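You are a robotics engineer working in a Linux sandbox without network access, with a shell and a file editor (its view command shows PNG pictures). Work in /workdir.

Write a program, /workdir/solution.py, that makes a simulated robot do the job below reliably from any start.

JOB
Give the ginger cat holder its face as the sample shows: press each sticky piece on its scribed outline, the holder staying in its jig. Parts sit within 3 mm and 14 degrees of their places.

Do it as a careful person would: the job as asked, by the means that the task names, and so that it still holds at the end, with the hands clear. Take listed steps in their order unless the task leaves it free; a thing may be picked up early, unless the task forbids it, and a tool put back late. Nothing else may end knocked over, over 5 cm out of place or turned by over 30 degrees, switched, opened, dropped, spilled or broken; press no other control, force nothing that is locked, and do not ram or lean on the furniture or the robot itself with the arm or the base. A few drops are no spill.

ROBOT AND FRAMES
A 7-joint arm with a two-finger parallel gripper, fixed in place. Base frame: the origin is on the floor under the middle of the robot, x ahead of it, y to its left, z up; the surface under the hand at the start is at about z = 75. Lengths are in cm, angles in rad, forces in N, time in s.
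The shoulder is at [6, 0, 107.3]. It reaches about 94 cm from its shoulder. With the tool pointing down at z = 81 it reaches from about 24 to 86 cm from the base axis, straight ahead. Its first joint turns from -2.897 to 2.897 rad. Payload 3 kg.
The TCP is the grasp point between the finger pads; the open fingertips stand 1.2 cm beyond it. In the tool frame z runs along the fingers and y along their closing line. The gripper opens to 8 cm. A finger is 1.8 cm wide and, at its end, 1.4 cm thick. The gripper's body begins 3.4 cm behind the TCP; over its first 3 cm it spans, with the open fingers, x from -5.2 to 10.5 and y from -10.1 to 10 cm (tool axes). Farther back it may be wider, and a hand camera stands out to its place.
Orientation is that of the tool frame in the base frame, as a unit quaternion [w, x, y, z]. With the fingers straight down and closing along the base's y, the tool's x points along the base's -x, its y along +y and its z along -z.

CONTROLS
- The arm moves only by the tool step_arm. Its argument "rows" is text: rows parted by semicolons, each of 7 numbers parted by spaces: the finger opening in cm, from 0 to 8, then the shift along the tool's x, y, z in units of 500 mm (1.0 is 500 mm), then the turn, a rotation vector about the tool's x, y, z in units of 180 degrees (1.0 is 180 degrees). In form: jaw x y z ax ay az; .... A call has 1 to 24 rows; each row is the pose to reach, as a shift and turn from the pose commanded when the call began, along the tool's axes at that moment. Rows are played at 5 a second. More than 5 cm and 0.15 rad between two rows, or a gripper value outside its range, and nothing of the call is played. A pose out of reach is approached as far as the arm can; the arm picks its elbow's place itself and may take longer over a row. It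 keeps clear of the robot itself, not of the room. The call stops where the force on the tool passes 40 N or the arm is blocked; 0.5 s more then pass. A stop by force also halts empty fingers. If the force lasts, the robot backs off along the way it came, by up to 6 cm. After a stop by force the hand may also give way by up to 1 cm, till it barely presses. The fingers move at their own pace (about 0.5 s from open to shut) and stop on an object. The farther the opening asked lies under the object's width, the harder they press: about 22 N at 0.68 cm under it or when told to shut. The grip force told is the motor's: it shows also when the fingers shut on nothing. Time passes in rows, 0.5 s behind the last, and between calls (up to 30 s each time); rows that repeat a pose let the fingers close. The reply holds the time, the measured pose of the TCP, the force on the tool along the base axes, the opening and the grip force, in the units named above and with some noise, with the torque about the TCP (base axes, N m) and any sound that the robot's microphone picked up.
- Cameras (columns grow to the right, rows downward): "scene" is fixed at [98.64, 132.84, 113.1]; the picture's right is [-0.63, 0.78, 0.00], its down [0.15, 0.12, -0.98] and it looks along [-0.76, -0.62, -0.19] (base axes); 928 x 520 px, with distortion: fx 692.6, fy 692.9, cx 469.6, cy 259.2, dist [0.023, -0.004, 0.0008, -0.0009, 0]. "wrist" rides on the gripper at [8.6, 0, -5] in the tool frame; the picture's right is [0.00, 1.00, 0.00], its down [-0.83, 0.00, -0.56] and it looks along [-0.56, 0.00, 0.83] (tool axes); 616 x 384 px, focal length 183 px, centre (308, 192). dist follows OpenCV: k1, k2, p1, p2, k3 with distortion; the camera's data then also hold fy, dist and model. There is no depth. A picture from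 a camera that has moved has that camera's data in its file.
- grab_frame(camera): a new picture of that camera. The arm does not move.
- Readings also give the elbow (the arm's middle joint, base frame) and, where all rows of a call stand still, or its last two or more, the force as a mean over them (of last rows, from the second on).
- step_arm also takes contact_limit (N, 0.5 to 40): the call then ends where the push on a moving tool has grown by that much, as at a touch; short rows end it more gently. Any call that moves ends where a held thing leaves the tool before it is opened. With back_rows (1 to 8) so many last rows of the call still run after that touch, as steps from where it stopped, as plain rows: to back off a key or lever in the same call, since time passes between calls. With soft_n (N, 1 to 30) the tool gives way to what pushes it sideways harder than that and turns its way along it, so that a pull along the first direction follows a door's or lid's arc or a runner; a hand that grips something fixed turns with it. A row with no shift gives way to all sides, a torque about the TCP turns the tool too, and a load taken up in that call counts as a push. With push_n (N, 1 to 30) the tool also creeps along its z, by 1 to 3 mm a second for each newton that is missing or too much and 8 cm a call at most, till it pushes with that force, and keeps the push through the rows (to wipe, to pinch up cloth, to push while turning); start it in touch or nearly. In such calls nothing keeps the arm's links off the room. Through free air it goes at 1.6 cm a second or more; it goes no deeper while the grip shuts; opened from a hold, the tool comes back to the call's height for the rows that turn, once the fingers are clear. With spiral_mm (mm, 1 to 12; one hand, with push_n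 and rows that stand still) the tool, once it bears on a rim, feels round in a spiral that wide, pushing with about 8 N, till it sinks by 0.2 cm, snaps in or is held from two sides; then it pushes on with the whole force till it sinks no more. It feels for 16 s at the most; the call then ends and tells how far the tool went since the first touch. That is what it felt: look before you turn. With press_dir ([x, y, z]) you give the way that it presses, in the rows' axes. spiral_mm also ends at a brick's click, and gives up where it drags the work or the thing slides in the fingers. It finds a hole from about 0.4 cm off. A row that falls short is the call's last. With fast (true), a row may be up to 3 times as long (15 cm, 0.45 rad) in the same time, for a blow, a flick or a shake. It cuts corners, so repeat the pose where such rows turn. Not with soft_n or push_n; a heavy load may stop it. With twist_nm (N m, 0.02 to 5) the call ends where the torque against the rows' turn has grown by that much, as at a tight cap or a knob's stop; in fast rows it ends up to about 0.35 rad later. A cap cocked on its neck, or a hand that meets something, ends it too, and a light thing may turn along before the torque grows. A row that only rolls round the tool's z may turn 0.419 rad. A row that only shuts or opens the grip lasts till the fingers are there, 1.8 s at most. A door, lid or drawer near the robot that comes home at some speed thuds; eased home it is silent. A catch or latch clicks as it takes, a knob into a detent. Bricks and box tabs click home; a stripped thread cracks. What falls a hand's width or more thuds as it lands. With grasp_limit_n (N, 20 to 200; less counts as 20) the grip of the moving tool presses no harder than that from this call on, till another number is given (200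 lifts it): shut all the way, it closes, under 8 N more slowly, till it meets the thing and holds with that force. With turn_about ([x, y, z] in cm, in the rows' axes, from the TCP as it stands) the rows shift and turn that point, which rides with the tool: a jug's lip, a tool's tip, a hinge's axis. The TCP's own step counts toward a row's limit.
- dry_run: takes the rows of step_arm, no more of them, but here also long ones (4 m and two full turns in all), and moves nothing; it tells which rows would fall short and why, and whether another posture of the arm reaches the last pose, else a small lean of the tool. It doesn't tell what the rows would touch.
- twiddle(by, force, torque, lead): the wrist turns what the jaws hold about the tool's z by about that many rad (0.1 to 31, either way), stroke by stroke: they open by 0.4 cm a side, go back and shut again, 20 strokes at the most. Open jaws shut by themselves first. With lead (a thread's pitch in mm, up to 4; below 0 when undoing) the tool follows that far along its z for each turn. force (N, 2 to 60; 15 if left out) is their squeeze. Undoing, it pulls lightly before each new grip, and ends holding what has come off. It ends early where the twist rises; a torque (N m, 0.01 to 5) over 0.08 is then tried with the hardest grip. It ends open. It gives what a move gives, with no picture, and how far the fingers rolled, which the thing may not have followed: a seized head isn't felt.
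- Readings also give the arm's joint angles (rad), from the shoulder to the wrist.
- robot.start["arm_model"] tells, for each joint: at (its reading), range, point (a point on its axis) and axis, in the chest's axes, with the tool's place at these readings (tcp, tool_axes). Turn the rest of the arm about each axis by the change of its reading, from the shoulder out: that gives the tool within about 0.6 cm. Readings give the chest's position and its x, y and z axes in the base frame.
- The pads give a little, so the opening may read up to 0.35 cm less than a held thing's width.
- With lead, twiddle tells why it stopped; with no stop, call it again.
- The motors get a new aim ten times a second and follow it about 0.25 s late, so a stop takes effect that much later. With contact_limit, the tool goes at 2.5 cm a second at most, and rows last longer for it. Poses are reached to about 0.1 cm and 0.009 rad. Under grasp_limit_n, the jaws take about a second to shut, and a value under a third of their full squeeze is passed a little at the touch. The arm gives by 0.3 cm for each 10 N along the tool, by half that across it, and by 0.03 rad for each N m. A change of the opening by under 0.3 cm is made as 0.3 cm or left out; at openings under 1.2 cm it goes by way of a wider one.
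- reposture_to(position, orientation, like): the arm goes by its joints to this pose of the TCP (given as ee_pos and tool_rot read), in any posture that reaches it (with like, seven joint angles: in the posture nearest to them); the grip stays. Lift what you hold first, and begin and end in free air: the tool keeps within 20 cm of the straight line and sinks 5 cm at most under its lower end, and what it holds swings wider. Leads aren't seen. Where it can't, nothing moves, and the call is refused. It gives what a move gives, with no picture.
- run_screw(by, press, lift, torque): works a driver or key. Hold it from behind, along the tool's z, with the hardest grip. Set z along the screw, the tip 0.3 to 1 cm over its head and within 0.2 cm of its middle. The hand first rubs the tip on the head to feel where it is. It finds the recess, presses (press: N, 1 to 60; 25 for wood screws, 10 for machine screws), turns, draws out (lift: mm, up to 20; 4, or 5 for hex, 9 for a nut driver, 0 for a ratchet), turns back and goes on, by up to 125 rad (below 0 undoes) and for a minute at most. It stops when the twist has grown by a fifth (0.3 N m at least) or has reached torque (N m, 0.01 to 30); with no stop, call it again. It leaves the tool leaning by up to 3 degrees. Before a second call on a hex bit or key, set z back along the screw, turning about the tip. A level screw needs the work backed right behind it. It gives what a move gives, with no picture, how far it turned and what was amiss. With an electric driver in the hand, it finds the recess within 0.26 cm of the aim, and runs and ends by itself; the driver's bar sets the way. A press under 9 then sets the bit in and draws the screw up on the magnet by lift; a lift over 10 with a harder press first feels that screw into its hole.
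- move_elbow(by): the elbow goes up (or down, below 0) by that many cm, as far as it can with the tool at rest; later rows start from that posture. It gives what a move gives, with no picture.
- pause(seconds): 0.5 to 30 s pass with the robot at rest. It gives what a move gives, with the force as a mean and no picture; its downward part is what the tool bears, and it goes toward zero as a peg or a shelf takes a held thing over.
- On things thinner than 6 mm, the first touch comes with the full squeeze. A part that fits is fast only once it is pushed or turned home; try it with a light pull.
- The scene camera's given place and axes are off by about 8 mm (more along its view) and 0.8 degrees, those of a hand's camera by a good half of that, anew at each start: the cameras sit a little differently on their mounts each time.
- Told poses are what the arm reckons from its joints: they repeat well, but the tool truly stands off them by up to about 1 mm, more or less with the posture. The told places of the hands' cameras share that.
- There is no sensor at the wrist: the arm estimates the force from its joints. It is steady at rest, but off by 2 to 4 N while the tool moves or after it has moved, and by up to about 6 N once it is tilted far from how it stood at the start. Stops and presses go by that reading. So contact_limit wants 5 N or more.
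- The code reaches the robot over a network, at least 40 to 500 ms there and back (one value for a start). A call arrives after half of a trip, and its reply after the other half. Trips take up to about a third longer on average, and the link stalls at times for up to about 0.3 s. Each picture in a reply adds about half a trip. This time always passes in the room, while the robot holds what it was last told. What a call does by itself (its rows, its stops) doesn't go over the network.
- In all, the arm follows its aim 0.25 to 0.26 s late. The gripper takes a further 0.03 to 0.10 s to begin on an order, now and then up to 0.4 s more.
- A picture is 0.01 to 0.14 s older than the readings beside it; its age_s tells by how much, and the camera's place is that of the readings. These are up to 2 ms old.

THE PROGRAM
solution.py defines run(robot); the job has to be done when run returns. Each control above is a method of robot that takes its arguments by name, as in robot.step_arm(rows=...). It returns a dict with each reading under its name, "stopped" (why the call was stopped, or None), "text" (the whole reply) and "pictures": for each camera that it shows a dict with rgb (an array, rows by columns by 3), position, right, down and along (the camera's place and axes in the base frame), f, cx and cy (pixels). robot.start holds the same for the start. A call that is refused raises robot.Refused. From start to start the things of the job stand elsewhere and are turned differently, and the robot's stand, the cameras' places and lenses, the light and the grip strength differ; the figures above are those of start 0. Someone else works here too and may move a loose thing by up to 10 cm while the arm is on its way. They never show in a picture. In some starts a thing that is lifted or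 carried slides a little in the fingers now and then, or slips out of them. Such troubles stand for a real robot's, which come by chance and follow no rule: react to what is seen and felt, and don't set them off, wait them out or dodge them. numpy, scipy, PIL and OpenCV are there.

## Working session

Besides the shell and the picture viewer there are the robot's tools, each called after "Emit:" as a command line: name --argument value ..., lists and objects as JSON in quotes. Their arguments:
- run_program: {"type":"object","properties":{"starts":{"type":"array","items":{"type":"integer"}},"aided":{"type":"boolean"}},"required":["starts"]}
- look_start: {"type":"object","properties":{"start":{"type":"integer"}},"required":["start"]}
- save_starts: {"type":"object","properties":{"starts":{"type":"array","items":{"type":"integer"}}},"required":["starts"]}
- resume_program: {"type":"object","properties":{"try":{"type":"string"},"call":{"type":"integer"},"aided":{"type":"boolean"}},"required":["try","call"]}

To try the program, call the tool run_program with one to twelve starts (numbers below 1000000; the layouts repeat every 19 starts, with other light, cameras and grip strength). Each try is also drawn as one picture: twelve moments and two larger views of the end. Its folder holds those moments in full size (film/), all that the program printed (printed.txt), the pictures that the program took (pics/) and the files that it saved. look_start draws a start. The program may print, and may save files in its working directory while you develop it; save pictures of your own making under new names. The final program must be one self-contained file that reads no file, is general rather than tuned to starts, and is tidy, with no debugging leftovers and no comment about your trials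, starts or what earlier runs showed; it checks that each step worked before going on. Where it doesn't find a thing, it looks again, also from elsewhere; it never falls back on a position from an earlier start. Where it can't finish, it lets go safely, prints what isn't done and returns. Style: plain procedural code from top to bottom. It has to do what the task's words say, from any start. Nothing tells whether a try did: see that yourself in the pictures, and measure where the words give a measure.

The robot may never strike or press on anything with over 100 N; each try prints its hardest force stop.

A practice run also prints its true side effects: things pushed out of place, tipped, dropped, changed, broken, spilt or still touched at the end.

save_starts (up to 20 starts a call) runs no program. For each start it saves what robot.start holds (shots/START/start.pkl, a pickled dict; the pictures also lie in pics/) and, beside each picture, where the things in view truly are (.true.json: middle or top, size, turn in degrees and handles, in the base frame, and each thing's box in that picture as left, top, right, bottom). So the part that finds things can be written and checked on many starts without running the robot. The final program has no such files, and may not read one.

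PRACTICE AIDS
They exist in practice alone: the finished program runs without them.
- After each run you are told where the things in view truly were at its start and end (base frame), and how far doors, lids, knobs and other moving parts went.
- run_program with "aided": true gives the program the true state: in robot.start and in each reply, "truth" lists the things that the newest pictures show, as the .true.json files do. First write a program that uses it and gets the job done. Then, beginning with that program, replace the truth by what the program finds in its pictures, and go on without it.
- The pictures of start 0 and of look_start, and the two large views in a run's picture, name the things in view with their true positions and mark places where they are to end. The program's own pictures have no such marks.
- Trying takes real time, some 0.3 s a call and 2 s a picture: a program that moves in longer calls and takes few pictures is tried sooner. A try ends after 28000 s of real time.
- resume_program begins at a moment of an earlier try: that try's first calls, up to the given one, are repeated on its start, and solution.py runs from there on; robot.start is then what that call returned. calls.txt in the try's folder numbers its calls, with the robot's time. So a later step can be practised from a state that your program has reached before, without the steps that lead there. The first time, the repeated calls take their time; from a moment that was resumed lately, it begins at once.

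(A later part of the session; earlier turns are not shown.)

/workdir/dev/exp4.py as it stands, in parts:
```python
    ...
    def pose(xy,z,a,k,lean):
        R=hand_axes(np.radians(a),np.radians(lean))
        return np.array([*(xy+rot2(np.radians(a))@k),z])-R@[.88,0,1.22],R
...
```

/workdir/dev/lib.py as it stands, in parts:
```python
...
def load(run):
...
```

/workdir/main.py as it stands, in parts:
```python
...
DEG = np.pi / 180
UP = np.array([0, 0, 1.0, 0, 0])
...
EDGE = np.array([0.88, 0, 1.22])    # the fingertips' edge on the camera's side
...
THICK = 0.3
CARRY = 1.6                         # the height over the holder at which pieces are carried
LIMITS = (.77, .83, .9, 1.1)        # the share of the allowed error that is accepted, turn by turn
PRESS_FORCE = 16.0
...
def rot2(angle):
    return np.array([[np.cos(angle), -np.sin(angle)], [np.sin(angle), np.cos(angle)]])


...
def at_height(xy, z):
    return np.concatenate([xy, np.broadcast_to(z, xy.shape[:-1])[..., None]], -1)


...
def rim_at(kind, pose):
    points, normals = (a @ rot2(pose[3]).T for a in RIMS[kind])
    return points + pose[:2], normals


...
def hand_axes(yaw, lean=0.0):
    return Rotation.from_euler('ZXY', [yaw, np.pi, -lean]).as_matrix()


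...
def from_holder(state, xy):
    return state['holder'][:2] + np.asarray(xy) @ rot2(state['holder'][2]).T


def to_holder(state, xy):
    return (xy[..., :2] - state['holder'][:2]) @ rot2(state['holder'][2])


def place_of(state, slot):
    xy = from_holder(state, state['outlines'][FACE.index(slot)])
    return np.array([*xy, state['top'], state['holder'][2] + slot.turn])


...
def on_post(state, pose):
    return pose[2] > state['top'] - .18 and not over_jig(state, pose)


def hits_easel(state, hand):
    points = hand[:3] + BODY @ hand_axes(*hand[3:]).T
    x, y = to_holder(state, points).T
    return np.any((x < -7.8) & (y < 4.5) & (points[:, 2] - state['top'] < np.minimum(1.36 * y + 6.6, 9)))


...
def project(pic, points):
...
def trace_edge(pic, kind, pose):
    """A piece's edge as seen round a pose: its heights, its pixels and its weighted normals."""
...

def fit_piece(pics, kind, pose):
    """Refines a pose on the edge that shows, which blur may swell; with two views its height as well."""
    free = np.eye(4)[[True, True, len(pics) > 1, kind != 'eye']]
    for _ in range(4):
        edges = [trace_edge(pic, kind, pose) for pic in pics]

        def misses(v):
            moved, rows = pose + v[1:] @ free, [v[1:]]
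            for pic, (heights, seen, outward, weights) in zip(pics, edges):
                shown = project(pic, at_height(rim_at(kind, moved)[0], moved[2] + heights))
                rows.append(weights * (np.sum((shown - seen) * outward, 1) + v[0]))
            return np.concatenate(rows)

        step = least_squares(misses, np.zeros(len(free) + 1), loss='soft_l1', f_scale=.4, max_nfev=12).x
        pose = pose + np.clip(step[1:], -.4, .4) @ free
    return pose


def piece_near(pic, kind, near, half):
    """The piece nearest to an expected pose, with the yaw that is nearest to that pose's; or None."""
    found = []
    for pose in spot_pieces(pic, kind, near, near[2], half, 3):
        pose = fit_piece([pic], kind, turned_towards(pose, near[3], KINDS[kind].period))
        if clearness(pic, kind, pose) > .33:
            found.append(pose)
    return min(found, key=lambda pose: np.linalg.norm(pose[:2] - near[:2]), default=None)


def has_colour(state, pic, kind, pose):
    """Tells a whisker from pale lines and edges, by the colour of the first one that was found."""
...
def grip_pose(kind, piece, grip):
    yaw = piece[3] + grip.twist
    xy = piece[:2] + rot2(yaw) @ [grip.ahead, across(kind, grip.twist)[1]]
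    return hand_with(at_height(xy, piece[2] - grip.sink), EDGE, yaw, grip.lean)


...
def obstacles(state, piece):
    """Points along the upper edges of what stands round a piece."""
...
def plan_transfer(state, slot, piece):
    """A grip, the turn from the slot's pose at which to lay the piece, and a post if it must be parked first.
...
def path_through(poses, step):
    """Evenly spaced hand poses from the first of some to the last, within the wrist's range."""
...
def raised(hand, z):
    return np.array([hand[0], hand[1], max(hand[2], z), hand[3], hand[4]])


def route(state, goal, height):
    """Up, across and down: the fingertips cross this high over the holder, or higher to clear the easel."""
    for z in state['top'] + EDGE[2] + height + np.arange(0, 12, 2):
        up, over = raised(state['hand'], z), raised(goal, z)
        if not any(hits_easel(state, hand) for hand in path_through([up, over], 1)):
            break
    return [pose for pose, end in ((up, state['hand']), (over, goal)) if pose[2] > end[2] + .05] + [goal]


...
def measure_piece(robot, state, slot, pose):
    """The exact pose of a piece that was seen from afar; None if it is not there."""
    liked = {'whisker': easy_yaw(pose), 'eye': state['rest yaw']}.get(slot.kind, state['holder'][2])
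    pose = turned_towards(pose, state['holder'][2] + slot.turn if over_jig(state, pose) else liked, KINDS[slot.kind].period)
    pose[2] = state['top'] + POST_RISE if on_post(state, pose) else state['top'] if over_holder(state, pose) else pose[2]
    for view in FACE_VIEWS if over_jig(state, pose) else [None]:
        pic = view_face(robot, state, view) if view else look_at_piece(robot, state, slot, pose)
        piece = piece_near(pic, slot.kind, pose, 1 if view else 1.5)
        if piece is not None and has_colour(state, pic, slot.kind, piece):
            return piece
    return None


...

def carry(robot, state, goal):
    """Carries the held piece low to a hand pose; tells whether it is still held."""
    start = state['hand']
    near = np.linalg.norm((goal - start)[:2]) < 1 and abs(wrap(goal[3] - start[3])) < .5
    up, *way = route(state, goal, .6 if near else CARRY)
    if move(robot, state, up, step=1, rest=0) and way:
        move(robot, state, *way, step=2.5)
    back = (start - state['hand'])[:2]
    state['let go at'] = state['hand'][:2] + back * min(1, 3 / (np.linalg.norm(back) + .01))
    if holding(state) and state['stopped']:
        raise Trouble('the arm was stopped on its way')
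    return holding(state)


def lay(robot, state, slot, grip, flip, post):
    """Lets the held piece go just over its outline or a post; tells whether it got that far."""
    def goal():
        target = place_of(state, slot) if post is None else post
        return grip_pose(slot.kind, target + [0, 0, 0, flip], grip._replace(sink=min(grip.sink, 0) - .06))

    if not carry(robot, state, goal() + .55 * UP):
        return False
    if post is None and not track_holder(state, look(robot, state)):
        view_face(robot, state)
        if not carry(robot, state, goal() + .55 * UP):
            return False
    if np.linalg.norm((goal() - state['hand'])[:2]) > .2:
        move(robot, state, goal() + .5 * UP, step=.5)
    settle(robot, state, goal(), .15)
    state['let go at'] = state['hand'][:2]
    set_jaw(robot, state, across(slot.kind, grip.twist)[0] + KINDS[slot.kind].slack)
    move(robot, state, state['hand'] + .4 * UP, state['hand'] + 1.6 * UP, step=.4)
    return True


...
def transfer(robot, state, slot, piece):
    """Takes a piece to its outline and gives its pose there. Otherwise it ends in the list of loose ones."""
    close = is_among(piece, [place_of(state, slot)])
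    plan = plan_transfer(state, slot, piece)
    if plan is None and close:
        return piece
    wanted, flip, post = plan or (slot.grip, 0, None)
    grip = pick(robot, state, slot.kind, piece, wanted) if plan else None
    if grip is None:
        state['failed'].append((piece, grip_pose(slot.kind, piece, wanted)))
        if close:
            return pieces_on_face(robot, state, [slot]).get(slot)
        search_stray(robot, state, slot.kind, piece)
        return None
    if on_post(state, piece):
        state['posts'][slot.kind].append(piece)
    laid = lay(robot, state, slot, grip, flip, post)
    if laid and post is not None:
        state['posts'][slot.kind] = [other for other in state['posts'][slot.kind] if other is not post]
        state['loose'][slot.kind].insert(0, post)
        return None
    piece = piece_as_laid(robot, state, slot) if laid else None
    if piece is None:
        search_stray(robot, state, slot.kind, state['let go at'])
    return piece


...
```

```bash
cd /workdir && cp main.py dev/main_v5.py && python - <<'E'
s=open('main.py').read()
def rep(a,b):
    global s
    assert s.count(a)==1,a
    s=s.replace(a,b)
rep('''CARRY = 1.6                         # the height over the holder at which pieces are carried
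''','''CARRY = 1.0                         # the height over the holder at which pieces are carried
AISLE = 8.2                         # the x of the bare strip between the jig and the rest
''')
rep('''def fit_piece(pics, kind, pose):
''','''def edge_misses(pic, kind, pose, edge):
    """By how many pixels a pose's edge lies outside a traced one."""
    heights, seen, outward, _ = edge
    return np.sum((project(pic, at_height(rim_at(kind, pose)[0], pose[2] + heights)) - seen) * outward, 1)


def fit_piece(pics, kind, pose):
''')
rep('''            moved, rows = pose + v[1:] @ free, [v[1:]]
            for pic, (heights, seen, outward, weights) in zip(pics, edges):
                shown = project(pic, at_height(rim_at(kind, moved)[0], moved[2] + heights))
                rows.append(weights * (np.sum((shown - seen) * outward, 1) + v[0]))
            return np.concatenate(rows)
''','''            moved = pose + v[1:] @ free
            rows = [edge[3] * (edge_misses(pic, kind, moved, edge) + v[0]) for pic, edge in zip(pics, edges)]
            return np.concatenate([v[1:], *rows])
''')
rep('''def piece_near(pic, kind, near, half):
''','''def right_way_round(pic, kind, pose):
    """An ear's or a nose's pose with its longest side as the base. In doubt, the pose stays as it is."""
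    fits = []
    for thirds in range(3):
        turned = fit_piece([pic], kind, pose + [0, 0, 0, thirds * 120 * DEG])
        edge = trace_edge(pic, kind, turned)
        misses = edge_misses(pic, kind, turned, edge)
        fits.append((np.average(abs(misses - np.median(misses)), weights=edge[3]) * (1.3 if thirds else 1), turned))
    return min(fits, key=lambda fit: fit[0])[1]


def piece_near(pic, kind, near, half):
''')
rep('''        if piece is not None and has_colour(state, pic, slot.kind, piece):
            return piece
''','''        if piece is not None and has_colour(state, pic, slot.kind, piece):
            return right_way_round(pic, slot.kind, piece) if slot.kind in ('ear', 'nose') else piece
''')
rep('''def route(state, goal, height):
    """Up, across and down: the fingertips cross this high over the holder, or higher to clear the easel."""
    for z in state['top'] + EDGE[2] + height + np.arange(0, 12, 2):
        up, over = raised(state['hand'], z), raised(goal, z)
        if not any(hits_easel(state, hand) for hand in path_through([up, over], 1)):
            break
    return [pose for pose, end in ((up, state['hand']), (over, goal)) if pose[2] > end[2] + .05] + [goal]
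''','''def route(state, goal, height, via=()):
    """Up, across and down: the fingertips cross this high over the holder, or higher to clear the easel."""
    tips = (hand_axes(0, abs(goal[4])) @ EDGE)[2]
    for z in state['top'] + height - tips + np.arange(0, 12, 2):
        up, *between, over = [raised(pose, z) for pose in (state['hand'], *via, goal)]
        if not any(hits_easel(state, hand) for hand in path_through([up, *between, over], 1)):
            break
    return [up] * int(z > state['hand'][2] + .05) + between + [over] * int(z > goal[2] + .05) + [goal]
''')
rep('''def carry(robot, state, goal):
''','''def level_way(state, kind, piece, target):
    """Poses on the way from the rest to an outline: between the posts, squarely over the edges, and turned
    only over the holder. A piece that falls on a post or an edge is apt to land on its back.
    """
    along, aside = rot2(state['rest yaw']).T
    way = [piece[:2] - 1.3 * along + (2.9 if kind == 'whisker' else -2.4) * aside] if on_post(state, piece) else []
    lane = way[0] if way else piece[:2]
    out = to_holder(state, lane)[0] - AISLE
    if out < -1.7:
        return []
    y = np.clip(to_holder(state, target)[1], -2, .5)
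    way += [lane - out * along, *from_holder(state, [(AISLE, y), (3.3, y)])]
    return [np.r_[xy, piece[2:]] for xy in way] + [np.r_[way[-1], target[2:]]] * (kind == 'whisker')


def carry(robot, state, goal, via=()):
''')
rep('''    up, *way = route(state, goal, .6 if near else CARRY)
''','''    up, *way = route(state, goal, .6 if near else CARRY, via)
''')
rep('''def lay(robot, state, slot, grip, flip, post):
    """Lets the held piece go just over its outline or a post; tells whether it got that far."""
    def goal():
        target = place_of(state, slot) if post is None else post
        return grip_pose(slot.kind, target + [0, 0, 0, flip], grip._replace(sink=min(grip.sink, 0) - .06))

    if not carry(robot, state, goal() + .55 * UP):
''','''def lay(robot, state, slot, piece, grip, flip, post):
    """Lets the held piece go just over its outline or a post; tells whether it got that far."""
    def target():
        return (place_of(state, slot) if post is None else post) + [0, 0, 0, flip]

    def goal():
        return grip_pose(slot.kind, target(), grip._replace(sink=min(grip.sink, 0) - .06))

    via = level_way(state, slot.kind, piece, target()) if post is None else []
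    if not carry(robot, state, goal() + .55 * UP, [grip_pose(slot.kind, pose, grip) for pose in via]):
''')
rep("laid = lay(robot, state, slot, grip, flip, post)","laid = lay(robot, state, slot, piece, grip, flip, post)")
open('main.py','w').write(s)
E
cat > dev/way.py <<'E'
import pickle,numpy as np,glob,sys,cv2
sys.path.insert(0,'/workdir'); import main as M
np.set_printoptions(precision=2,suppress=True,linewidth=200)
print(M.hand_axes(0,20*M.DEG)@M.EDGE, M.hand_axes(0,0)@M.EDGE)
ims=[]
for r in ('025_start117','025_start118','024_start102','024_start108'):
    D=pickle.load(open('runs/%s/log.pkl'%r,'rb')); s=dict(D['st']); posts={k:list(v) for k,v in s['posts'].items()}; s['lying']={}; s['failed']=[]
    im=np.full((420,700,3),255,np.uint8); px=lambda P:np.int32((M.to_holder(s,np.array(P))*[1,-1]+[8,13])*20)
    for p in px(M.obstacles(s,np.zeros(4))): cv2.circle(im,tuple(p),1,(0,0,0),-1)
    out=[]
    for i,sl in enumerate(M.FACE):
        piece=posts[sl.kind].pop(0); grip,flip,post=M.plan_transfer(s,sl,piece); t=M.place_of(s,sl)+[0,0,0,flip]
        via=M.level_way(s,sl.kind,piece,t); s['hand']=M.grip_pose(sl.kind,piece,grip)
        R=M.route(s,M.grip_pose(sl.kind,t,grip)+.6*M.UP,M.CARRY,[M.grip_pose(sl.kind,p,grip) for p in via])
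        P=M.path_through(R,2.5); out.append('%d/%.2f'%(len(P),max(p[2]+(M.hand_axes(*p[3:])@M.EDGE)[2] for p in P)-s['top']))
        col=tuple(int(c) for c in np.random.default_rng(i).integers(0,230,3))
        cv2.polylines(im,[px([piece,*via,t])],False,col,2)
    print(r,out); ims.append(im)
cv2.imwrite('/tmp/a.png',np.vstack([np.hstack(ims[:2]),np.hstack(ims[2:])]))
E
python dev/way.py
```

```text
[ 0.41 -0.   -1.45] [ 0.88 -0.   -1.22]
025_start117 ['12/1.00', '15/1.00', '26/1.00', '24/1.00', '14/1.00', '12/1.00', '10/1.00', '22/1.00', '25/1.00']
025_start118 ['14/1.00', '12/1.00', '25/1.00', '24/1.00', '14/1.00', '10/1.00', '13/1.00', '23/1.00', '25/1.00']
024_start102 ['13/1.00', '14/1.00', '29/1.00', '24/1.00', '15/1.00', '12/1.00', '16/1.00', '24/1.00', '25/1.00']
024_start108 ['13/1.00', '14/1.00', '27/1.00', '25/1.00', '15/1.00', '13/1.00', '15/1.00', '24/1.00', '25/1.00']
```

View /tmp/a.png

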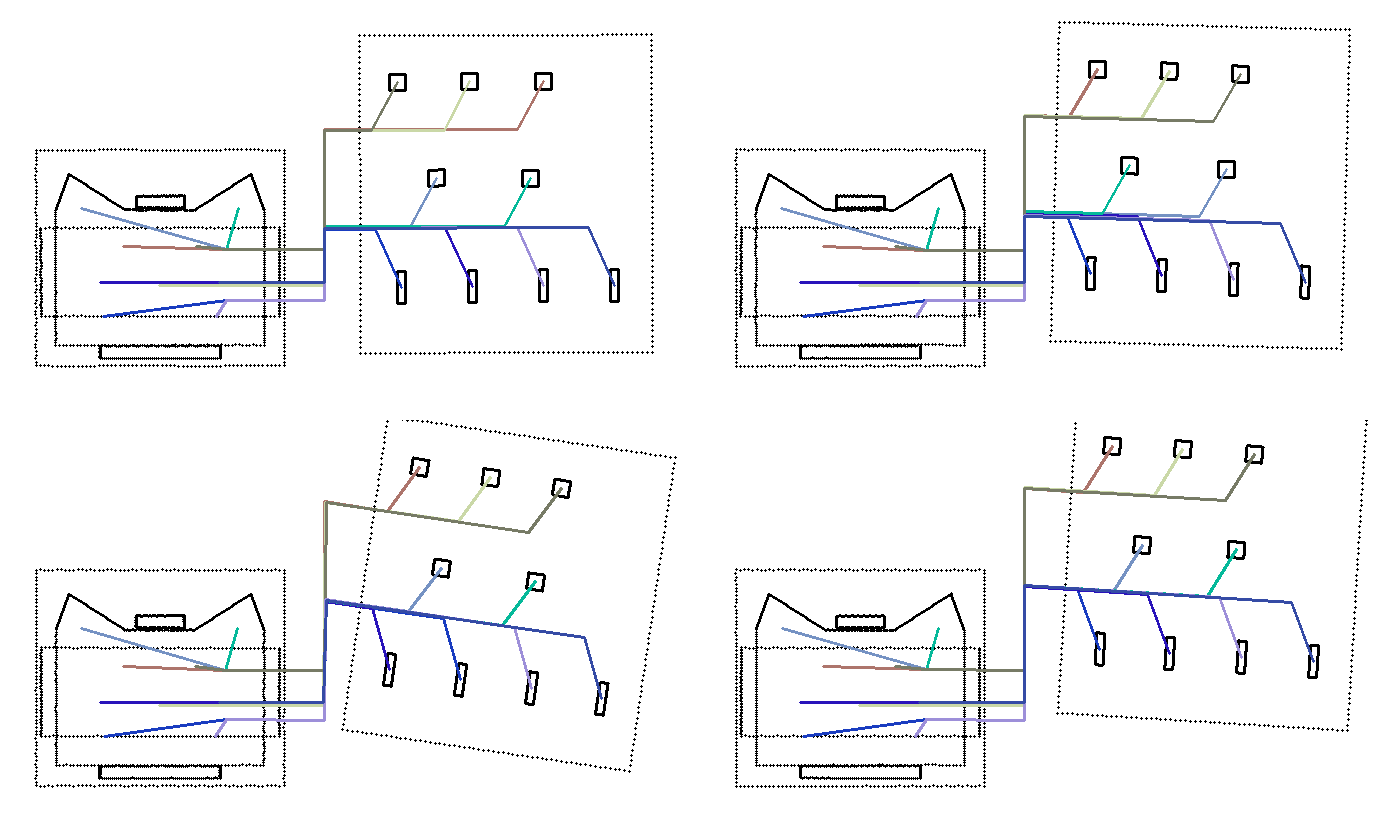

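```bash
cd /workdir && (cat main.py dev/wrap.py; echo; echo "_CAP = 1300") > solution.py && python -c "import solution"
```

```text
(no output)
```

Emit:
run_program --starts '[300,302,304,305,306,307,311,112,105,100]' --aided true

```text
start 300: the program ran to its end; ended at 307 s after 193 calls; force stops 0; side effects: none; picture: runs/037_start300/film.png
truly, at the start (base frame, cm): nose patch middle [18.3, 65.9, 76.6], turned -5.0 degrees; eye patch middle [14.8, 66.3, 76.6], turned -5.0 degrees; eye patch middle [21.9, 65.7, 76.6], turned -5.0 degrees; ear patch middle [16.2, 61.6, 76.6], turned -5.0 degrees; ear patch middle [21.0, 61.2, 76.6], turned -5.0 degrees; cream whisker middle [13.9, 56.1, 76.6], turned 85.0 degrees; cream whisker middle [17.5, 55.8, 76.6], turned 85.0 degrees; cream whisker middle [21.1, 55.5, 76.6], turned 85.0 degrees; cream whisker middle [24.7, 55.2, 76.6], turned 85.0 degrees; sample middle [-11.2, 55.1, 79.9], turned 0.0 degrees; ginger cat holder middle [2.2, 55.9, 76.0], turned 0.0 degrees; steel jig plate middle [2.2, 56.0, 75.5], turned 0.0 degrees; brown whisker middle [-20.5, 59.4, 75.6], turned 164.0 degrees; brown whisker middle [-20.7, 61.3, 75.6], turned 28.0 degrees; brown nose middle [-23.1, 60.1, 75.5], turned -174.0 degrees; brown cat holder middle [-23.0, 59.4, 75.3], turned -174.0 degrees
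truly, at the end (base frame, cm): nose patch middle [2.0, 54.5, 76.4], turned 0.0 degrees; eye patch middle [0.4, 56.6, 76.4], turned 0.0 degrees; eye patch middle [4.0, 56.6, 76.4], turned 0.0 degrees; ear patch middle [6.1, 58.7, 76.4], turned -14.0 degrees; ear patch middle [-1.7, 58.7, 76.4], turned 14.0 degrees; cream whisker middle [-0.6, 53.1, 76.4], turned -166.0 degrees; cream whisker middle [-0.8, 54.8, 76.4], turned 172.0 degrees; cream whisker middle [4.9, 53.1, 76.4], turned 166.0 degrees; cream whisker middle [5.1, 54.8, 76.4], turned 10.0 degrees; ginger cat holder middle [2.1, 55.9, 76.0], turned 0.0 degrees; steel jig plate middle [2.2, 56.0, 75.5], turned 0.0 degrees; leather patch middle [5.4, 68.7, 75.6], turned -165.0 degrees; leather patch middle [5.5, 68.7, 75.4], turned -164.0 degrees; leather patch middle [5.1, 68.8, 75.3], turned -166.0 degrees; leather patch middle [5.5, 68.7, 75.2], turned -163.0 degrees; leather patch middle [5.2, 68.7, 75.1], turned -165.0 degrees
All nine pieces are pressed on their outlines.
wall 358 {'search_pieces': 1, 'measure_piece': 9, 'pick': 9, 'lay': 0, 'press': 9, 'track_holder': 0}
errors 0.50 0.28 0.10 0.14 0.31 0.42 0.21 0.16 0.24

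start 302: the program ran to its end; ended at 349 s after 208 calls; force stops 0; side effects: none; picture: runs/037_start302/film.png
truly, at the start (base frame, cm): nose patch middle [33.7, 64.3, 76.6], turned -4.0 degrees; eye patch middle [30.1, 64.7, 76.6], turned -4.0 degrees; eye patch middle [37.3, 64.2, 76.6], turned -4.0 degrees; ear patch middle [31.6, 59.9, 76.6], turned -4.0 degrees; ear patch middle [36.4, 59.6, 76.6], turned -4.0 degrees; cream whisker middle [29.4, 54.5, 76.6], turned 86.0 degrees; cream whisker middle [33.0, 54.2, 76.6], turned 86.0 degrees; cream whisker middle [36.6, 54.0, 76.6], turned 86.0 degrees; cream whisker middle [40.2, 53.8, 76.6], turned 86.0 degrees; patch rest middle [35.1, 58.7, 75.7], turned -4.0 degrees; ginger cat holder middle [17.2, 55.9, 76.0], turned 0.0 degrees; steel jig plate middle [17.2, 56.0, 75.5], turned 0.0 degrees
truly, at the end (base frame, cm): nose patch middle [17.2, 54.4, 76.4], turned 0.0 degrees; eye patch middle [18.9, 56.6, 76.4], turned 0.0 degrees; eye patch middle [15.4, 56.6, 76.4], turned 1.0 degrees; ear patch middle [13.2, 58.7, 76.4], turned 15.0 degrees; ear patch middle [21.2, 58.7, 76.4], turned -14.0 degrees; cream whisker middle [14.3, 53.1, 76.4], turned -166.0 degrees; cream whisker middle [14.2, 54.8, 76.4], turned 172.0 degrees; cream whisker middle [20.0, 53.1, 76.4], turned 166.0 degrees; cream whisker middle [20.2, 54.6, 76.4], turned 12.0 degrees; ginger cat holder middle [17.1, 55.8, 76.0], turned 0.0 degrees; steel jig plate middle [17.2, 56.0, 75.5], turned 0.0 degrees; leather patch middle [20.4, 68.7, 75.6], turned -165.0 degrees; leather patch middle [20.6, 68.7, 75.4], turned -164.0 degrees; leather patch middle [20.2, 68.8, 75.3], turned -166.0 degrees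; leather patch middle [20.6, 68.7, 75.2], turned -163.0 degrees; sample middle [4.0, 53.3, 79.9], turned 0.0 degrees
STOP 32 stopped in row 10: the held thing left the tool; the command
All nine pieces are pressed on their outlines.
wall 402 {'search_pieces': 2, 'measure_piece': 10, 'pick': 10, 'lay': 1, 'press': 9, 'track_holder': 0}
errors 0.45 0.29 0.35 0.38 0.10 0.50 0.41 0.34 0.39

start 304: the program ran to its end; ended at 337 s after 191 calls; force stops 0; side effects: none; picture: runs/037_start304/film.png
truly, at the start (base frame, cm): nose patch middle [23.0, 70.0, 76.6], turned -5.0 degrees; eye patch middle [19.4, 70.3, 76.6], turned -5.0 degrees; eye patch middle [26.6, 69.7, 76.6], turned -5.0 degrees; ear patch middle [20.8, 65.6, 76.6], turned -5.0 degrees; ear patch middle [25.6, 65.2, 76.6], turned -5.0 degrees; cream whisker middle [18.5, 60.2, 76.6], turned 85.0 degrees; cream whisker middle [22.1, 59.9, 76.6], turned 85.0 degrees; cream whisker middle [25.7, 59.6, 76.6], turned 85.0 degrees; cream whisker middle [29.3, 59.2, 76.6], turned 85.0 degrees; ginger cat holder middle [7.2, 60.9, 76.0], turned 0.0 degrees; steel jig plate middle [7.2, 61.0, 75.5], turned 0.0 degrees; sample middle [-6.2, 60.2, 79.9], turned 0.0 degrees; patch rest middle [24.3, 64.3, 75.7], turned -5.0 degrees; leather patch middle [10.4, 73.7, 75.6], turned -165.0 degrees; leather patch middle [10.6, 73.7, 75.4], turned -164.0 degrees; leather patch middle [10.2, 73.8, 75.3], turned -166.0 degrees
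truly, at the end (base frame, cm): nose patch middle [7.4, 59.5, 76.4], turned 0.0 degrees; eye patch middle [9.1, 61.5, 76.4], turned -1.0 degrees; eye patch middle [5.6, 61.6, 76.4], turned 0.0 degrees; ear patch middle [3.4, 63.6, 76.4], turned 13.0 degrees; ear patch middle [11.4, 63.7, 76.4], turned -14.0 degrees; cream whisker middle [4.5, 58.1, 76.4], turned -166.0 degrees; cream whisker middle [4.3, 59.7, 76.4], turned 170.0 degrees; cream whisker middle [10.2, 58.1, 76.4], turned 166.0 degrees; cream whisker middle [10.3, 59.8, 76.4], turned 7.0 degrees; ginger cat holder middle [7.3, 60.8, 76.0], turned 0.0 degrees; steel jig plate middle [7.2, 61.0, 75.5], turned 0.0 degrees; leather patch middle [10.4, 73.7, 75.6], turned -165.0 degrees; leather patch middle [10.6, 73.7, 75.4], turned -164.0 degrees; leather patch middle [10.2, 73.8, 75.3], turned -166.0 degrees; leather patch middle [10.6, 73.7, 75.2], turned -163.0 degrees; sample middle [-6.2, 60.2, 79.9], turned 0.0 degrees
All nine pieces are pressed on their outlines.
wall 497 {'search_pieces': 1, 'measure_piece': 9, 'pick': 9, 'lay': 0, 'press': 9, 'track_holder': 0}
errors 0.32 0.39 0.23 0.14 0.27 0.53 0.21 0.30 0.34

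start 305: the program ran to its end; ended at 384 s after 195 calls; force stops 0; side effects: none; picture: runs/037_start305/film.png
truly, at the start (base frame, cm): nose patch middle [18.4, 74.1, 76.6], turned 3.0 degrees; eye patch middle [14.8, 74.0, 76.6], turned 3.0 degrees; eye patch middle [21.9, 74.4, 76.6], turned 3.0 degrees; ear patch middle [16.8, 69.5, 76.6], turned 3.0 degrees; ear patch middle [21.6, 69.8, 76.6], turned 3.0 degrees; cream whisker middle [15.4, 63.8, 76.6], turned 93.0 degrees; cream whisker middle [19.0, 64.0, 76.6], turned 93.0 degrees; cream whisker middle [22.6, 64.2, 76.6], turned 93.0 degrees; cream whisker middle [26.1, 64.4, 76.6], turned 93.0 degrees; sample middle [-11.2, 65.2, 79.9], turned 0.0 degrees; ginger cat holder middle [2.2, 65.9, 76.0], turned 0.0 degrees; steel jig plate middle [2.2, 66.0, 75.5], turned 0.0 degrees; brown whisker middle [-20.4, 69.4, 75.6], turned 164.0 degrees; brown whisker middle [-25.4, 68.8, 75.6], turned 28.0 degrees; brown nose middle [-23.0, 70.1, 75.5], turned -174.0 degrees; brown cat holder middle [-23.0, 69.4, 75.3], turned -174.0 degrees
truly, at the end (base frame, cm): nose patch middle [2.2, 64.5, 76.4], turned 0.0 degrees; eye patch middle [0.4, 66.5, 76.4], turned -2.0 degrees; eye patch middle [4.0, 66.5, 76.4], turned -3.0 degrees; ear patch middle [6.2, 68.5, 76.4], turned -15.0 degrees; ear patch middle [-1.7, 68.7, 76.4], turned 14.0 degrees; cream whisker middle [-0.7, 63.0, 76.4], turned -166.0 degrees; cream whisker middle [-0.7, 64.7, 76.4], turned 171.0 degrees; cream whisker middle [4.9, 63.0, 76.4], turned 166.0 degrees; cream whisker middle [5.2, 64.6, 76.4], turned 12.0 degrees; ginger cat holder middle [2.2, 65.9, 76.0], turned 0.0 degrees; steel jig plate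 middle [2.2, 66.0, 75.5], turned 0.0 degrees; leather patch middle [5.4, 78.7, 75.6], turned -165.0 degrees; leather patch middle [5.6, 78.7, 75.4], turned -164.0 degrees; leather patch middle [5.2, 78.8, 75.3], turned -166.0 degrees; leather patch middle [5.6, 78.7, 75.2], turned -163.0 degrees; sample middle [-11.2, 65.2, 79.9], turned 0.0 degrees
All nine pieces are pressed on their outlines.
wall 420 {'search_pieces': 1, 'measure_piece': 9, 'pick': 9, 'lay': 0, 'press': 9, 'track_holder': 0}
errors 0.38 0.11 0.29 0.24 0.22 0.21 0.14 0.41 0.17

start 306: the program ran to its end; ended at 256 s after 136 calls; force stops 0; side effects: none; picture: runs/037_start306/film.png
truly, at the start (base frame, cm): nose patch middle [18.6, 74.6, 76.6], turned -5.0 degrees; eye patch middle [15.0, 75.0, 76.6], turned -5.0 degrees; eye patch middle [22.2, 74.3, 76.6], turned -5.0 degrees; ear patch middle [16.4, 70.2, 76.6], turned -5.0 degrees; ear patch middle [21.2, 69.8, 76.6], turned -5.0 degrees; cream whisker middle [14.1, 64.8, 76.6], turned 85.0 degrees; cream whisker middle [17.7, 64.5, 76.6], turned 85.0 degrees; cream whisker middle [21.3, 64.2, 76.6], turned 85.0 degrees; cream whisker middle [24.9, 63.8, 76.6], turned 85.0 degrees; ginger cat holder middle [2.2, 65.9, 76.0], turned 0.0 degrees; steel jig plate middle [2.2, 66.0, 75.5], turned 0.0 degrees; sample middle [-11.2, 65.2, 79.9], turned 0.0 degrees; patch rest middle [19.9, 68.9, 75.7], turned -5.0 degrees; leather patch middle [5.4, 78.7, 75.6], turned -165.0 degrees; leather patch middle [5.6, 78.7, 75.4], turned -164.0 degrees; leather patch middle [5.2, 78.8, 75.3], turned -166.0 degrees
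truly, at the end (base frame, cm): nose patch middle [2.2, 64.5, 76.4], turned 2.0 degrees; eye patch middle [15.0, 75.1, 76.6], turned -5.0 degrees; eye patch middle [0.4, 66.5, 76.4], turned 0.0 degrees; ear patch middle [-1.7, 68.7, 76.4], turned 15.0 degrees; ear patch middle [6.2, 68.7, 76.4], turned -14.0 degrees; cream whisker middle [-0.6, 62.9, 76.4], turned -162.0 degrees; cream whisker middle [-0.8, 64.7, 76.4], turned 169.0 degrees; cream whisker middle [21.3, 64.3, 76.6], turned 85.0 degrees; cream whisker middle [24.9, 64.0, 76.6], turned 85.0 degrees; leather patch middle [5.4, 78.7, 75.6], turned -165.0 degrees; leather patch middle [5.6, 78.7, 75.4], turned -164.0 degrees; leather patch middle [5.6, 78.7, 75.2], turned -163.0 degrees; leather patch middle [5.2, 78.8, 75.3], turned -166.0 degrees; steel jig plate middle [2.2, 66.0, 75.5], turned 0.0 degrees; ginger cat holder middle [2.2, 65.9, 76.0], turned 0.0 degrees; patch rest middle [19.9, 69.1, 75.7], turned -5.0 degrees
DEV real time cap
wall 1317 {'search_pieces': 1, 'measure_piece': 6, 'pick': 6, 'lay': 0, 'press': 6, 'track_holder': 0}
errors 0.42 0.04 0.22 0.12 0.15 0.42

start 307: the program ran to its end; ended at 267 s after 146 calls; force stops 0; side effects: none; picture: runs/037_start307/film.png
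truly, at the start (base frame, cm): nose patch middle [17.7, 64.7, 76.6], turned 0.0 degrees; eye patch middle [14.1, 64.8, 76.6], turned 0.0 degrees; eye patch middle [21.3, 64.8, 76.6], turned 0.0 degrees; ear patch middle [16.0, 60.2, 76.6], turned 0.0 degrees; ear patch middle [20.8, 60.2, 76.6], turned 0.0 degrees; cream whisker middle [14.2, 54.6, 76.6], turned 90.0 degrees; cream whisker middle [17.8, 54.6, 76.6], turned 90.0 degrees; cream whisker middle [21.4, 54.6, 76.6], turned 90.0 degrees; cream whisker middle [25.0, 54.6, 76.6], turned 90.0 degrees; ginger cat holder middle [2.2, 55.9, 76.0], turned 0.0 degrees; steel jig plate middle [2.2, 56.0, 75.5], turned 0.0 degrees; patch rest middle [19.6, 59.2, 75.7], turned 0.0 degrees; sample middle [-11.2, 55.1, 79.9], turned 0.0 degrees; leather patch middle [5.4, 68.7, 75.6], turned -165.0 degrees; leather patch middle [5.5, 68.7, 75.4], turned -164.0 degrees; leather patch middle [5.5, 68.7, 75.2], turned -163.0 degrees
truly, at the end (base frame, cm): nose patch middle [2.3, 54.4, 76.4], turned 0.0 degrees; eye patch middle [0.4, 56.6, 76.4], turned 0.0 degrees; eye patch middle [21.4, 64.9, 76.6], turned 0.0 degrees; ear patch middle [-1.8, 58.6, 76.4], turned 15.0 degrees; ear patch middle [6.1, 58.6, 76.4], turned -13.0 degrees; cream whisker middle [-0.6, 53.0, 76.4], turned -163.0 degrees; cream whisker middle [-0.7, 54.7, 76.4], turned 169.0 degrees; cream whisker middle [21.4, 54.7, 76.6], turned 90.0 degrees; cream whisker middle [25.0, 54.7, 76.6], turned 90.0 degrees; steel jig plate middle [2.2, 56.0, 75.5], turned 0.0 degrees; ginger cat holder middle [2.2, 55.9, 76.0], turned 0.0 degrees; leather patch middle [5.4, 68.7, 75.6], turned -165.0 degrees; leather patch middle [5.5, 68.7, 75.4],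 turned -164.0 degrees; leather patch middle [5.5, 68.7, 75.2], turned -163.0 degrees; leather patch middle [5.2, 68.7, 75.1], turned -165.0 degrees; leather patch middle [5.1, 68.8, 75.3], turned -166.0 degrees
STOP 69 stopped in row 16: the held thing left the tool; the command
DEV real time cap
wall 1303 {'search_pieces': 2, 'measure_piece': 7, 'pick': 7, 'lay': 1, 'press': 5, 'track_holder': 0}
errors 0.26 0.19 0.17 0.23 0.23

start 311: the program ran to its end; ended at 424 s after 281 calls; force stops 0; side effects: none; picture: runs/037_start311/film.png
truly, at the start (base frame, cm): nose patch middle [63.3, 44.0, 76.6], turned -53.0 degrees; eye patch middle [61.2, 46.9, 76.6], turned -53.0 degrees; eye patch middle [65.5, 41.1, 76.6], turned -53.0 degrees; ear patch middle [58.6, 42.7, 76.6], turned -53.0 degrees; ear patch middle [61.5, 38.8, 76.6], turned -53.0 degrees; cream whisker middle [53.1, 40.8, 76.6], turned 37.0 degrees; cream whisker middle [55.2, 37.9, 76.6], turned 37.0 degrees; cream whisker middle [57.4, 35.0, 76.6], turned 37.0 degrees; cream whisker middle [59.5, 32.1, 76.6], turned 37.0 degrees; ginger cat holder middle [44.6, 48.6, 76.0], turned -45.0 degrees; steel jig plate middle [44.7, 48.6, 75.5], turned -45.0 degrees; patch rest middle [60.0, 39.2, 75.7], turned -53.0 degrees; sample middle [34.6, 57.5, 79.9], turned -45.0 degrees
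truly, at the end (base frame, cm): nose patch middle [43.6, 47.6, 76.4], turned -46.0 degrees; eye patch middle [43.8, 50.3, 76.4], turned -47.0 degrees; eye patch middle [46.4, 47.8, 76.4], turned -43.0 degrees; ear patch middle [43.7, 53.3, 76.4], turned -31.0 degrees; ear patch middle [49.3, 47.6, 76.4], turned -59.0 degrees; cream whisker middle [40.6, 48.5, 76.4], turned 149.0 degrees; cream whisker middle [45.8, 45.5, 76.4], turned -35.0 degrees; cream whisker middle [41.7, 49.9, 76.4], turned 125.0 degrees; cream whisker middle [44.5, 44.6, 76.4], turned 121.0 degrees; ginger cat holder middle [44.6, 48.5, 76.0], turned -45.0 degrees; steel jig plate middle [44.7, 48.6, 75.5], turned -45.0 degrees; leather patch middle [55.9, 55.4, 75.6], turned 150.0 degrees; leather patch middle [56.0, 55.3, 75.4], turned 151.0 degrees; leather patch middle [55.8, 55.6, 75.3], turned 149.0 degrees; leather patch middle [56.0, 55.3, 75.2], turned 152.0 degrees; leather patch middle [55.8, 55.5, 75.1], turned 150.0 degrees
STOP 53 stopped in row 15: the held thing left the tool; the command
STOP 106 stopped in row 6: the held thing left the tool; the commande
STOP 223 stopped in row 9: the held thing left the tool; the commande
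All nine pieces are pressed on their outlines.
wall 495 {'search_pieces': 9, 'measure_piece': 16, 'pick': 14, 'lay': 3, 'press': 9, 'track_holder': 0}
errors 0.28 0.06 0.11 0.16 0.20 0.14 0.25 0.11 0.31

start 112: the program ran to its end; ended at 381 s after 194 calls; force stops 0; side effects: none; picture: runs/037_start112/film.png
truly, at the start (base frame, cm): nose patch middle [33.7, 64.4, 76.6], turned -4.0 degrees; eye patch middle [30.1, 64.7, 76.6], turned -4.0 degrees; eye patch middle [37.3, 64.2, 76.6], turned -4.0 degrees; ear patch middle [31.6, 59.9, 76.6], turned -4.0 degrees; ear patch middle [36.4, 59.6, 76.6], turned -4.0 degrees; cream whisker middle [29.4, 54.5, 76.6], turned 86.0 degrees; cream whisker middle [33.0, 54.3, 76.6], turned 86.0 degrees; cream whisker middle [36.6, 54.0, 76.6], turned 86.0 degrees; cream whisker middle [40.2, 53.8, 76.6], turned 86.0 degrees; sample middle [4.0, 53.3, 79.9], turned 0.0 degrees; rivet press ram middle [-20.0, 69.0, 89.5], slid to -0.0 (shut 0.0, open 2.6); brown whisker middle [-5.5, 59.4, 75.6], turned 164.0 degrees; rivet press lever middle [-23.4, 72.8, 103.9], turned to -0.0 degrees (shut 0.0, open 55.0); brown whisker middle [-10.4, 58.8, 75.6], turned 28.0 degrees; brown cat holder middle [-8.0, 59.4, 75.3], turned -174.0 degrees; brown whisker middle [-5.7, 61.3, 75.6], turned 28.0 degrees
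truly, at the end (base frame, cm): nose patch middle [17.1, 54.5, 76.4], turned -1.0 degrees; eye patch middle [19.0, 56.5, 76.4], turned 1.0 degrees; eye patch middle [15.3, 56.5, 76.4], turned 1.0 degrees; ear patch middle [21.1, 58.6, 76.4], turned -14.0 degrees; ear patch middle [13.3, 58.7, 76.4], turned 14.0 degrees; cream whisker middle [14.4, 53.1, 76.4], turned -167.0 degrees; cream whisker middle [14.2, 54.7, 76.4], turned 168.0 degrees; cream whisker middle [19.9, 53.1, 76.4], turned 165.0 degrees; cream whisker middle [20.0, 54.6, 76.4], turned 13.0 degrees; ginger cat holder middle [17.1, 55.9, 76.0], turned 0.0 degrees; steel jig plate middle [17.2, 56.0, 75.5], turned 0.0 degrees; leather patch middle [20.4, 68.7, 75.6], turned -165.0 degrees; leather patch middle [20.5, 68.7, 75.4], turned -164.0 degrees; leather patch middle [20.1, 68.8, 75.3], turned -166.0 degrees; leather patch middle [20.5, 68.7, 75.2], turned -163.0 degrees; sample middle [3.9, 53.3, 79.9], turned 1.0 degrees
truly, parts that move: rivet press ram slides from 0 (shut) to 26 (open) mm: -0 at the start, -0 to -0 on the way, -0 at the end; rivet press lever turns from 0 (shut) to 55 (open) degrees: -0 at the start, -0 to -0 on the way, -0 at the end
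All nine pieces are pressed on their outlines.
wall 428 {'search_pieces': 1, 'measure_piece': 9, 'pick': 9, 'lay': 0, 'press': 9, 'track_holder': 0}
errors 0.63 0.07 0.39 0.14 0.28 0.38 0.25 0.47 0.38

start 105: the program ran to its end; ended at 371 s after 214 calls; force stops 0; side effects: none; picture: runs/037_start105/film.png
truly, at the start (base frame, cm): nose patch middle [23.3, 63.2, 76.6], turned 3.0 degrees; eye patch middle [19.7, 63.1, 76.6], turned 3.0 degrees; eye patch middle [26.9, 63.5, 76.6], turned 3.0 degrees; ear patch middle [21.7, 58.6, 76.6], turned 3.0 degrees; ear patch middle [26.5, 58.8, 76.6], turned 3.0 degrees; cream whisker middle [20.2, 52.9, 76.6], turned 93.0 degrees; cream whisker middle [23.8, 53.1, 76.6], turned 93.0 degrees; cream whisker middle [27.4, 53.3, 76.6], turned 93.0 degrees; cream whisker middle [31.0, 53.5, 76.6], turned 93.0 degrees; patch rest middle [25.4, 57.8, 75.7], turned 3.0 degrees; folded faux leather middle [52.1, 69.3, 75.8], its own corners [[55.8, 84.3, 76.1], [71.7, 85.2, 75.4], [71.6, 54.5, 75.5], [72.0, 54.5, 76.1]], 59% lying open; faux leather sheet middle [52.6, 69.2, 75.3], its own corners [[71.2, 83.4, 75.3], [33.6, 84.3, 75.3], [34.2, 54.5, 75.3], [71.2, 54.5, 75.3]], 100% lying open; faux leather sheet middle [52.4, 69.2, 75.1], its own corners [[71.2, 83.3, 75.1], [33.3, 84.6, 75.1], [34.0, 54.5, 75.1], [71.2, 54.5, 75.1]], 100% lying open; folded leather liner sheet middle [53.4, 69.9, 75.9], its own corners [[72.0, 84.9, 75.8], [71.7, 85.0, 75.7], [71.6, 54.5, 75.7], [72.0, 54.5, 75.9]], 52% lying open; ginger cat holder middle [7.2, 55.9, 76.0], turned 0.0 degrees; steel jig plate middle [7.2, 56.0, 75.5], turned 0.0 degrees
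truly, at the end (base frame, cm): nose patch middle [7.3, 54.5, 76.4], turned 0.0 degrees; eye patch middle [5.5, 56.5, 76.4], turned -2.0 degrees; eye patch middle [9.1, 56.6, 76.4], turned -2.0 degrees; ear patch middle [3.4, 58.7, 76.4], turned 14.0 degrees; ear patch middle [11.2, 58.6, 76.4], turned -15.0 degrees; cream whisker middle [4.4, 53.1, 76.4], turned -166.0 degrees; cream whisker middle [4.3, 54.7, 76.4], turned 167.0 degrees; cream whisker middle [10.1, 53.0, 76.4], turned 166.0 degrees; cream whisker middle [10.2, 54.7, 76.4], turned 12.0 degrees; ginger cat holder middle [7.3, 55.8, 76.0], turned 0.0 degrees; steel jig plate middle [7.2, 56.0, 75.5], turned 0.0 degrees; leather patch middle [10.4, 68.7, 75.6], turned -165.0 degrees; leather patch middle [10.6, 68.7, 75.4], turned -164.0 degrees; leather patch middle [10.2, 68.8, 75.3], turned -166.0 degrees; leather patch middle [10.6, 68.7, 75.2], turned -163.0 degrees; sample middle [-6.2, 55.2, 79.9], turned 0.0 degrees
STOP 106 stopped in row 5: the held thing left the tool; the commande
All nine pieces are pressed on their outlines.
wall 421 {'search_pieces': 2, 'measure_piece': 11, 'pick': 11, 'lay': 1, 'press': 9, 'track_holder': 0}
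errors 0.43 0.15 0.27 0.23 0.14 0.22 0.30 0.16 0.12

start 100: the program ran to its end; ended at 341 s after 195 calls; force stops 0; side effects: none; picture: runs/037_start100/film.png
truly, at the start (base frame, cm): nose patch middle [23.5, 75.4, 76.6], turned -7.0 degrees; eye patch middle [19.9, 75.9, 76.6], turned -7.0 degrees; eye patch middle [27.0, 75.0, 76.6], turned -7.0 degrees; ear patch middle [21.1, 71.1, 76.6], turned -7.0 degrees; ear patch middle [25.9, 70.5, 76.6], turned -7.0 degrees; cream whisker middle [18.7, 65.7, 76.6], turned 83.0 degrees; cream whisker middle [22.2, 65.3, 76.6], turned 83.0 degrees; cream whisker middle [25.8, 64.9, 76.6], turned 83.0 degrees; cream whisker middle [29.4, 64.4, 76.6], turned 83.0 degrees; patch rest middle [24.6, 69.7, 75.7], turned -7.0 degrees; ginger cat holder middle [7.2, 65.9, 76.0], turned 0.0 degrees; steel jig plate middle [7.2, 66.0, 75.5], turned 0.0 degrees
truly, at the end (base frame, cm): nose patch middle [7.3, 64.4, 76.4], turned 0.0 degrees; eye patch middle [9.1, 66.4, 76.4], turned -2.0 degrees; eye patch middle [5.5, 66.5, 76.4], turned -2.0 degrees; ear patch middle [11.2, 68.7, 76.4], turned -14.0 degrees; ear patch middle [3.3, 68.7, 76.4], turned 14.0 degrees; cream whisker middle [4.4, 63.0, 76.4], turned -166.0 degrees; cream whisker middle [4.3, 64.7, 76.4], turned 170.0 degrees; cream whisker middle [10.0, 63.0, 76.4], turned 166.0 degrees; cream whisker middle [10.3, 64.8, 76.4], turned 10.0 degrees; ginger cat holder middle [7.3, 65.9, 76.0], turned 0.0 degrees; steel jig plate middle [7.2, 66.0, 75.5], turned 0.0 degrees; leather patch middle [10.4, 78.7, 75.6], turned -165.0 degrees; leather patch middle [10.6, 78.7, 75.4], turned -164.0 degrees; leather patch middle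 [10.2, 78.8, 75.3], turned -166.0 degrees; leather patch middle [10.6, 78.7, 75.2], turned -163.0 degrees; sample middle [-6.2, 65.2, 79.9], turned 0.0 degrees
All nine pieces are pressed on their outlines.
wall 401 {'search_pieces': 1, 'measure_piece': 9, 'pick': 9, 'lay': 0, 'press': 9, 'track_holder': 0}
errors 0.24 0.14 0.39 0.13 0.18 0.30 0.22 0.26 0.21
```

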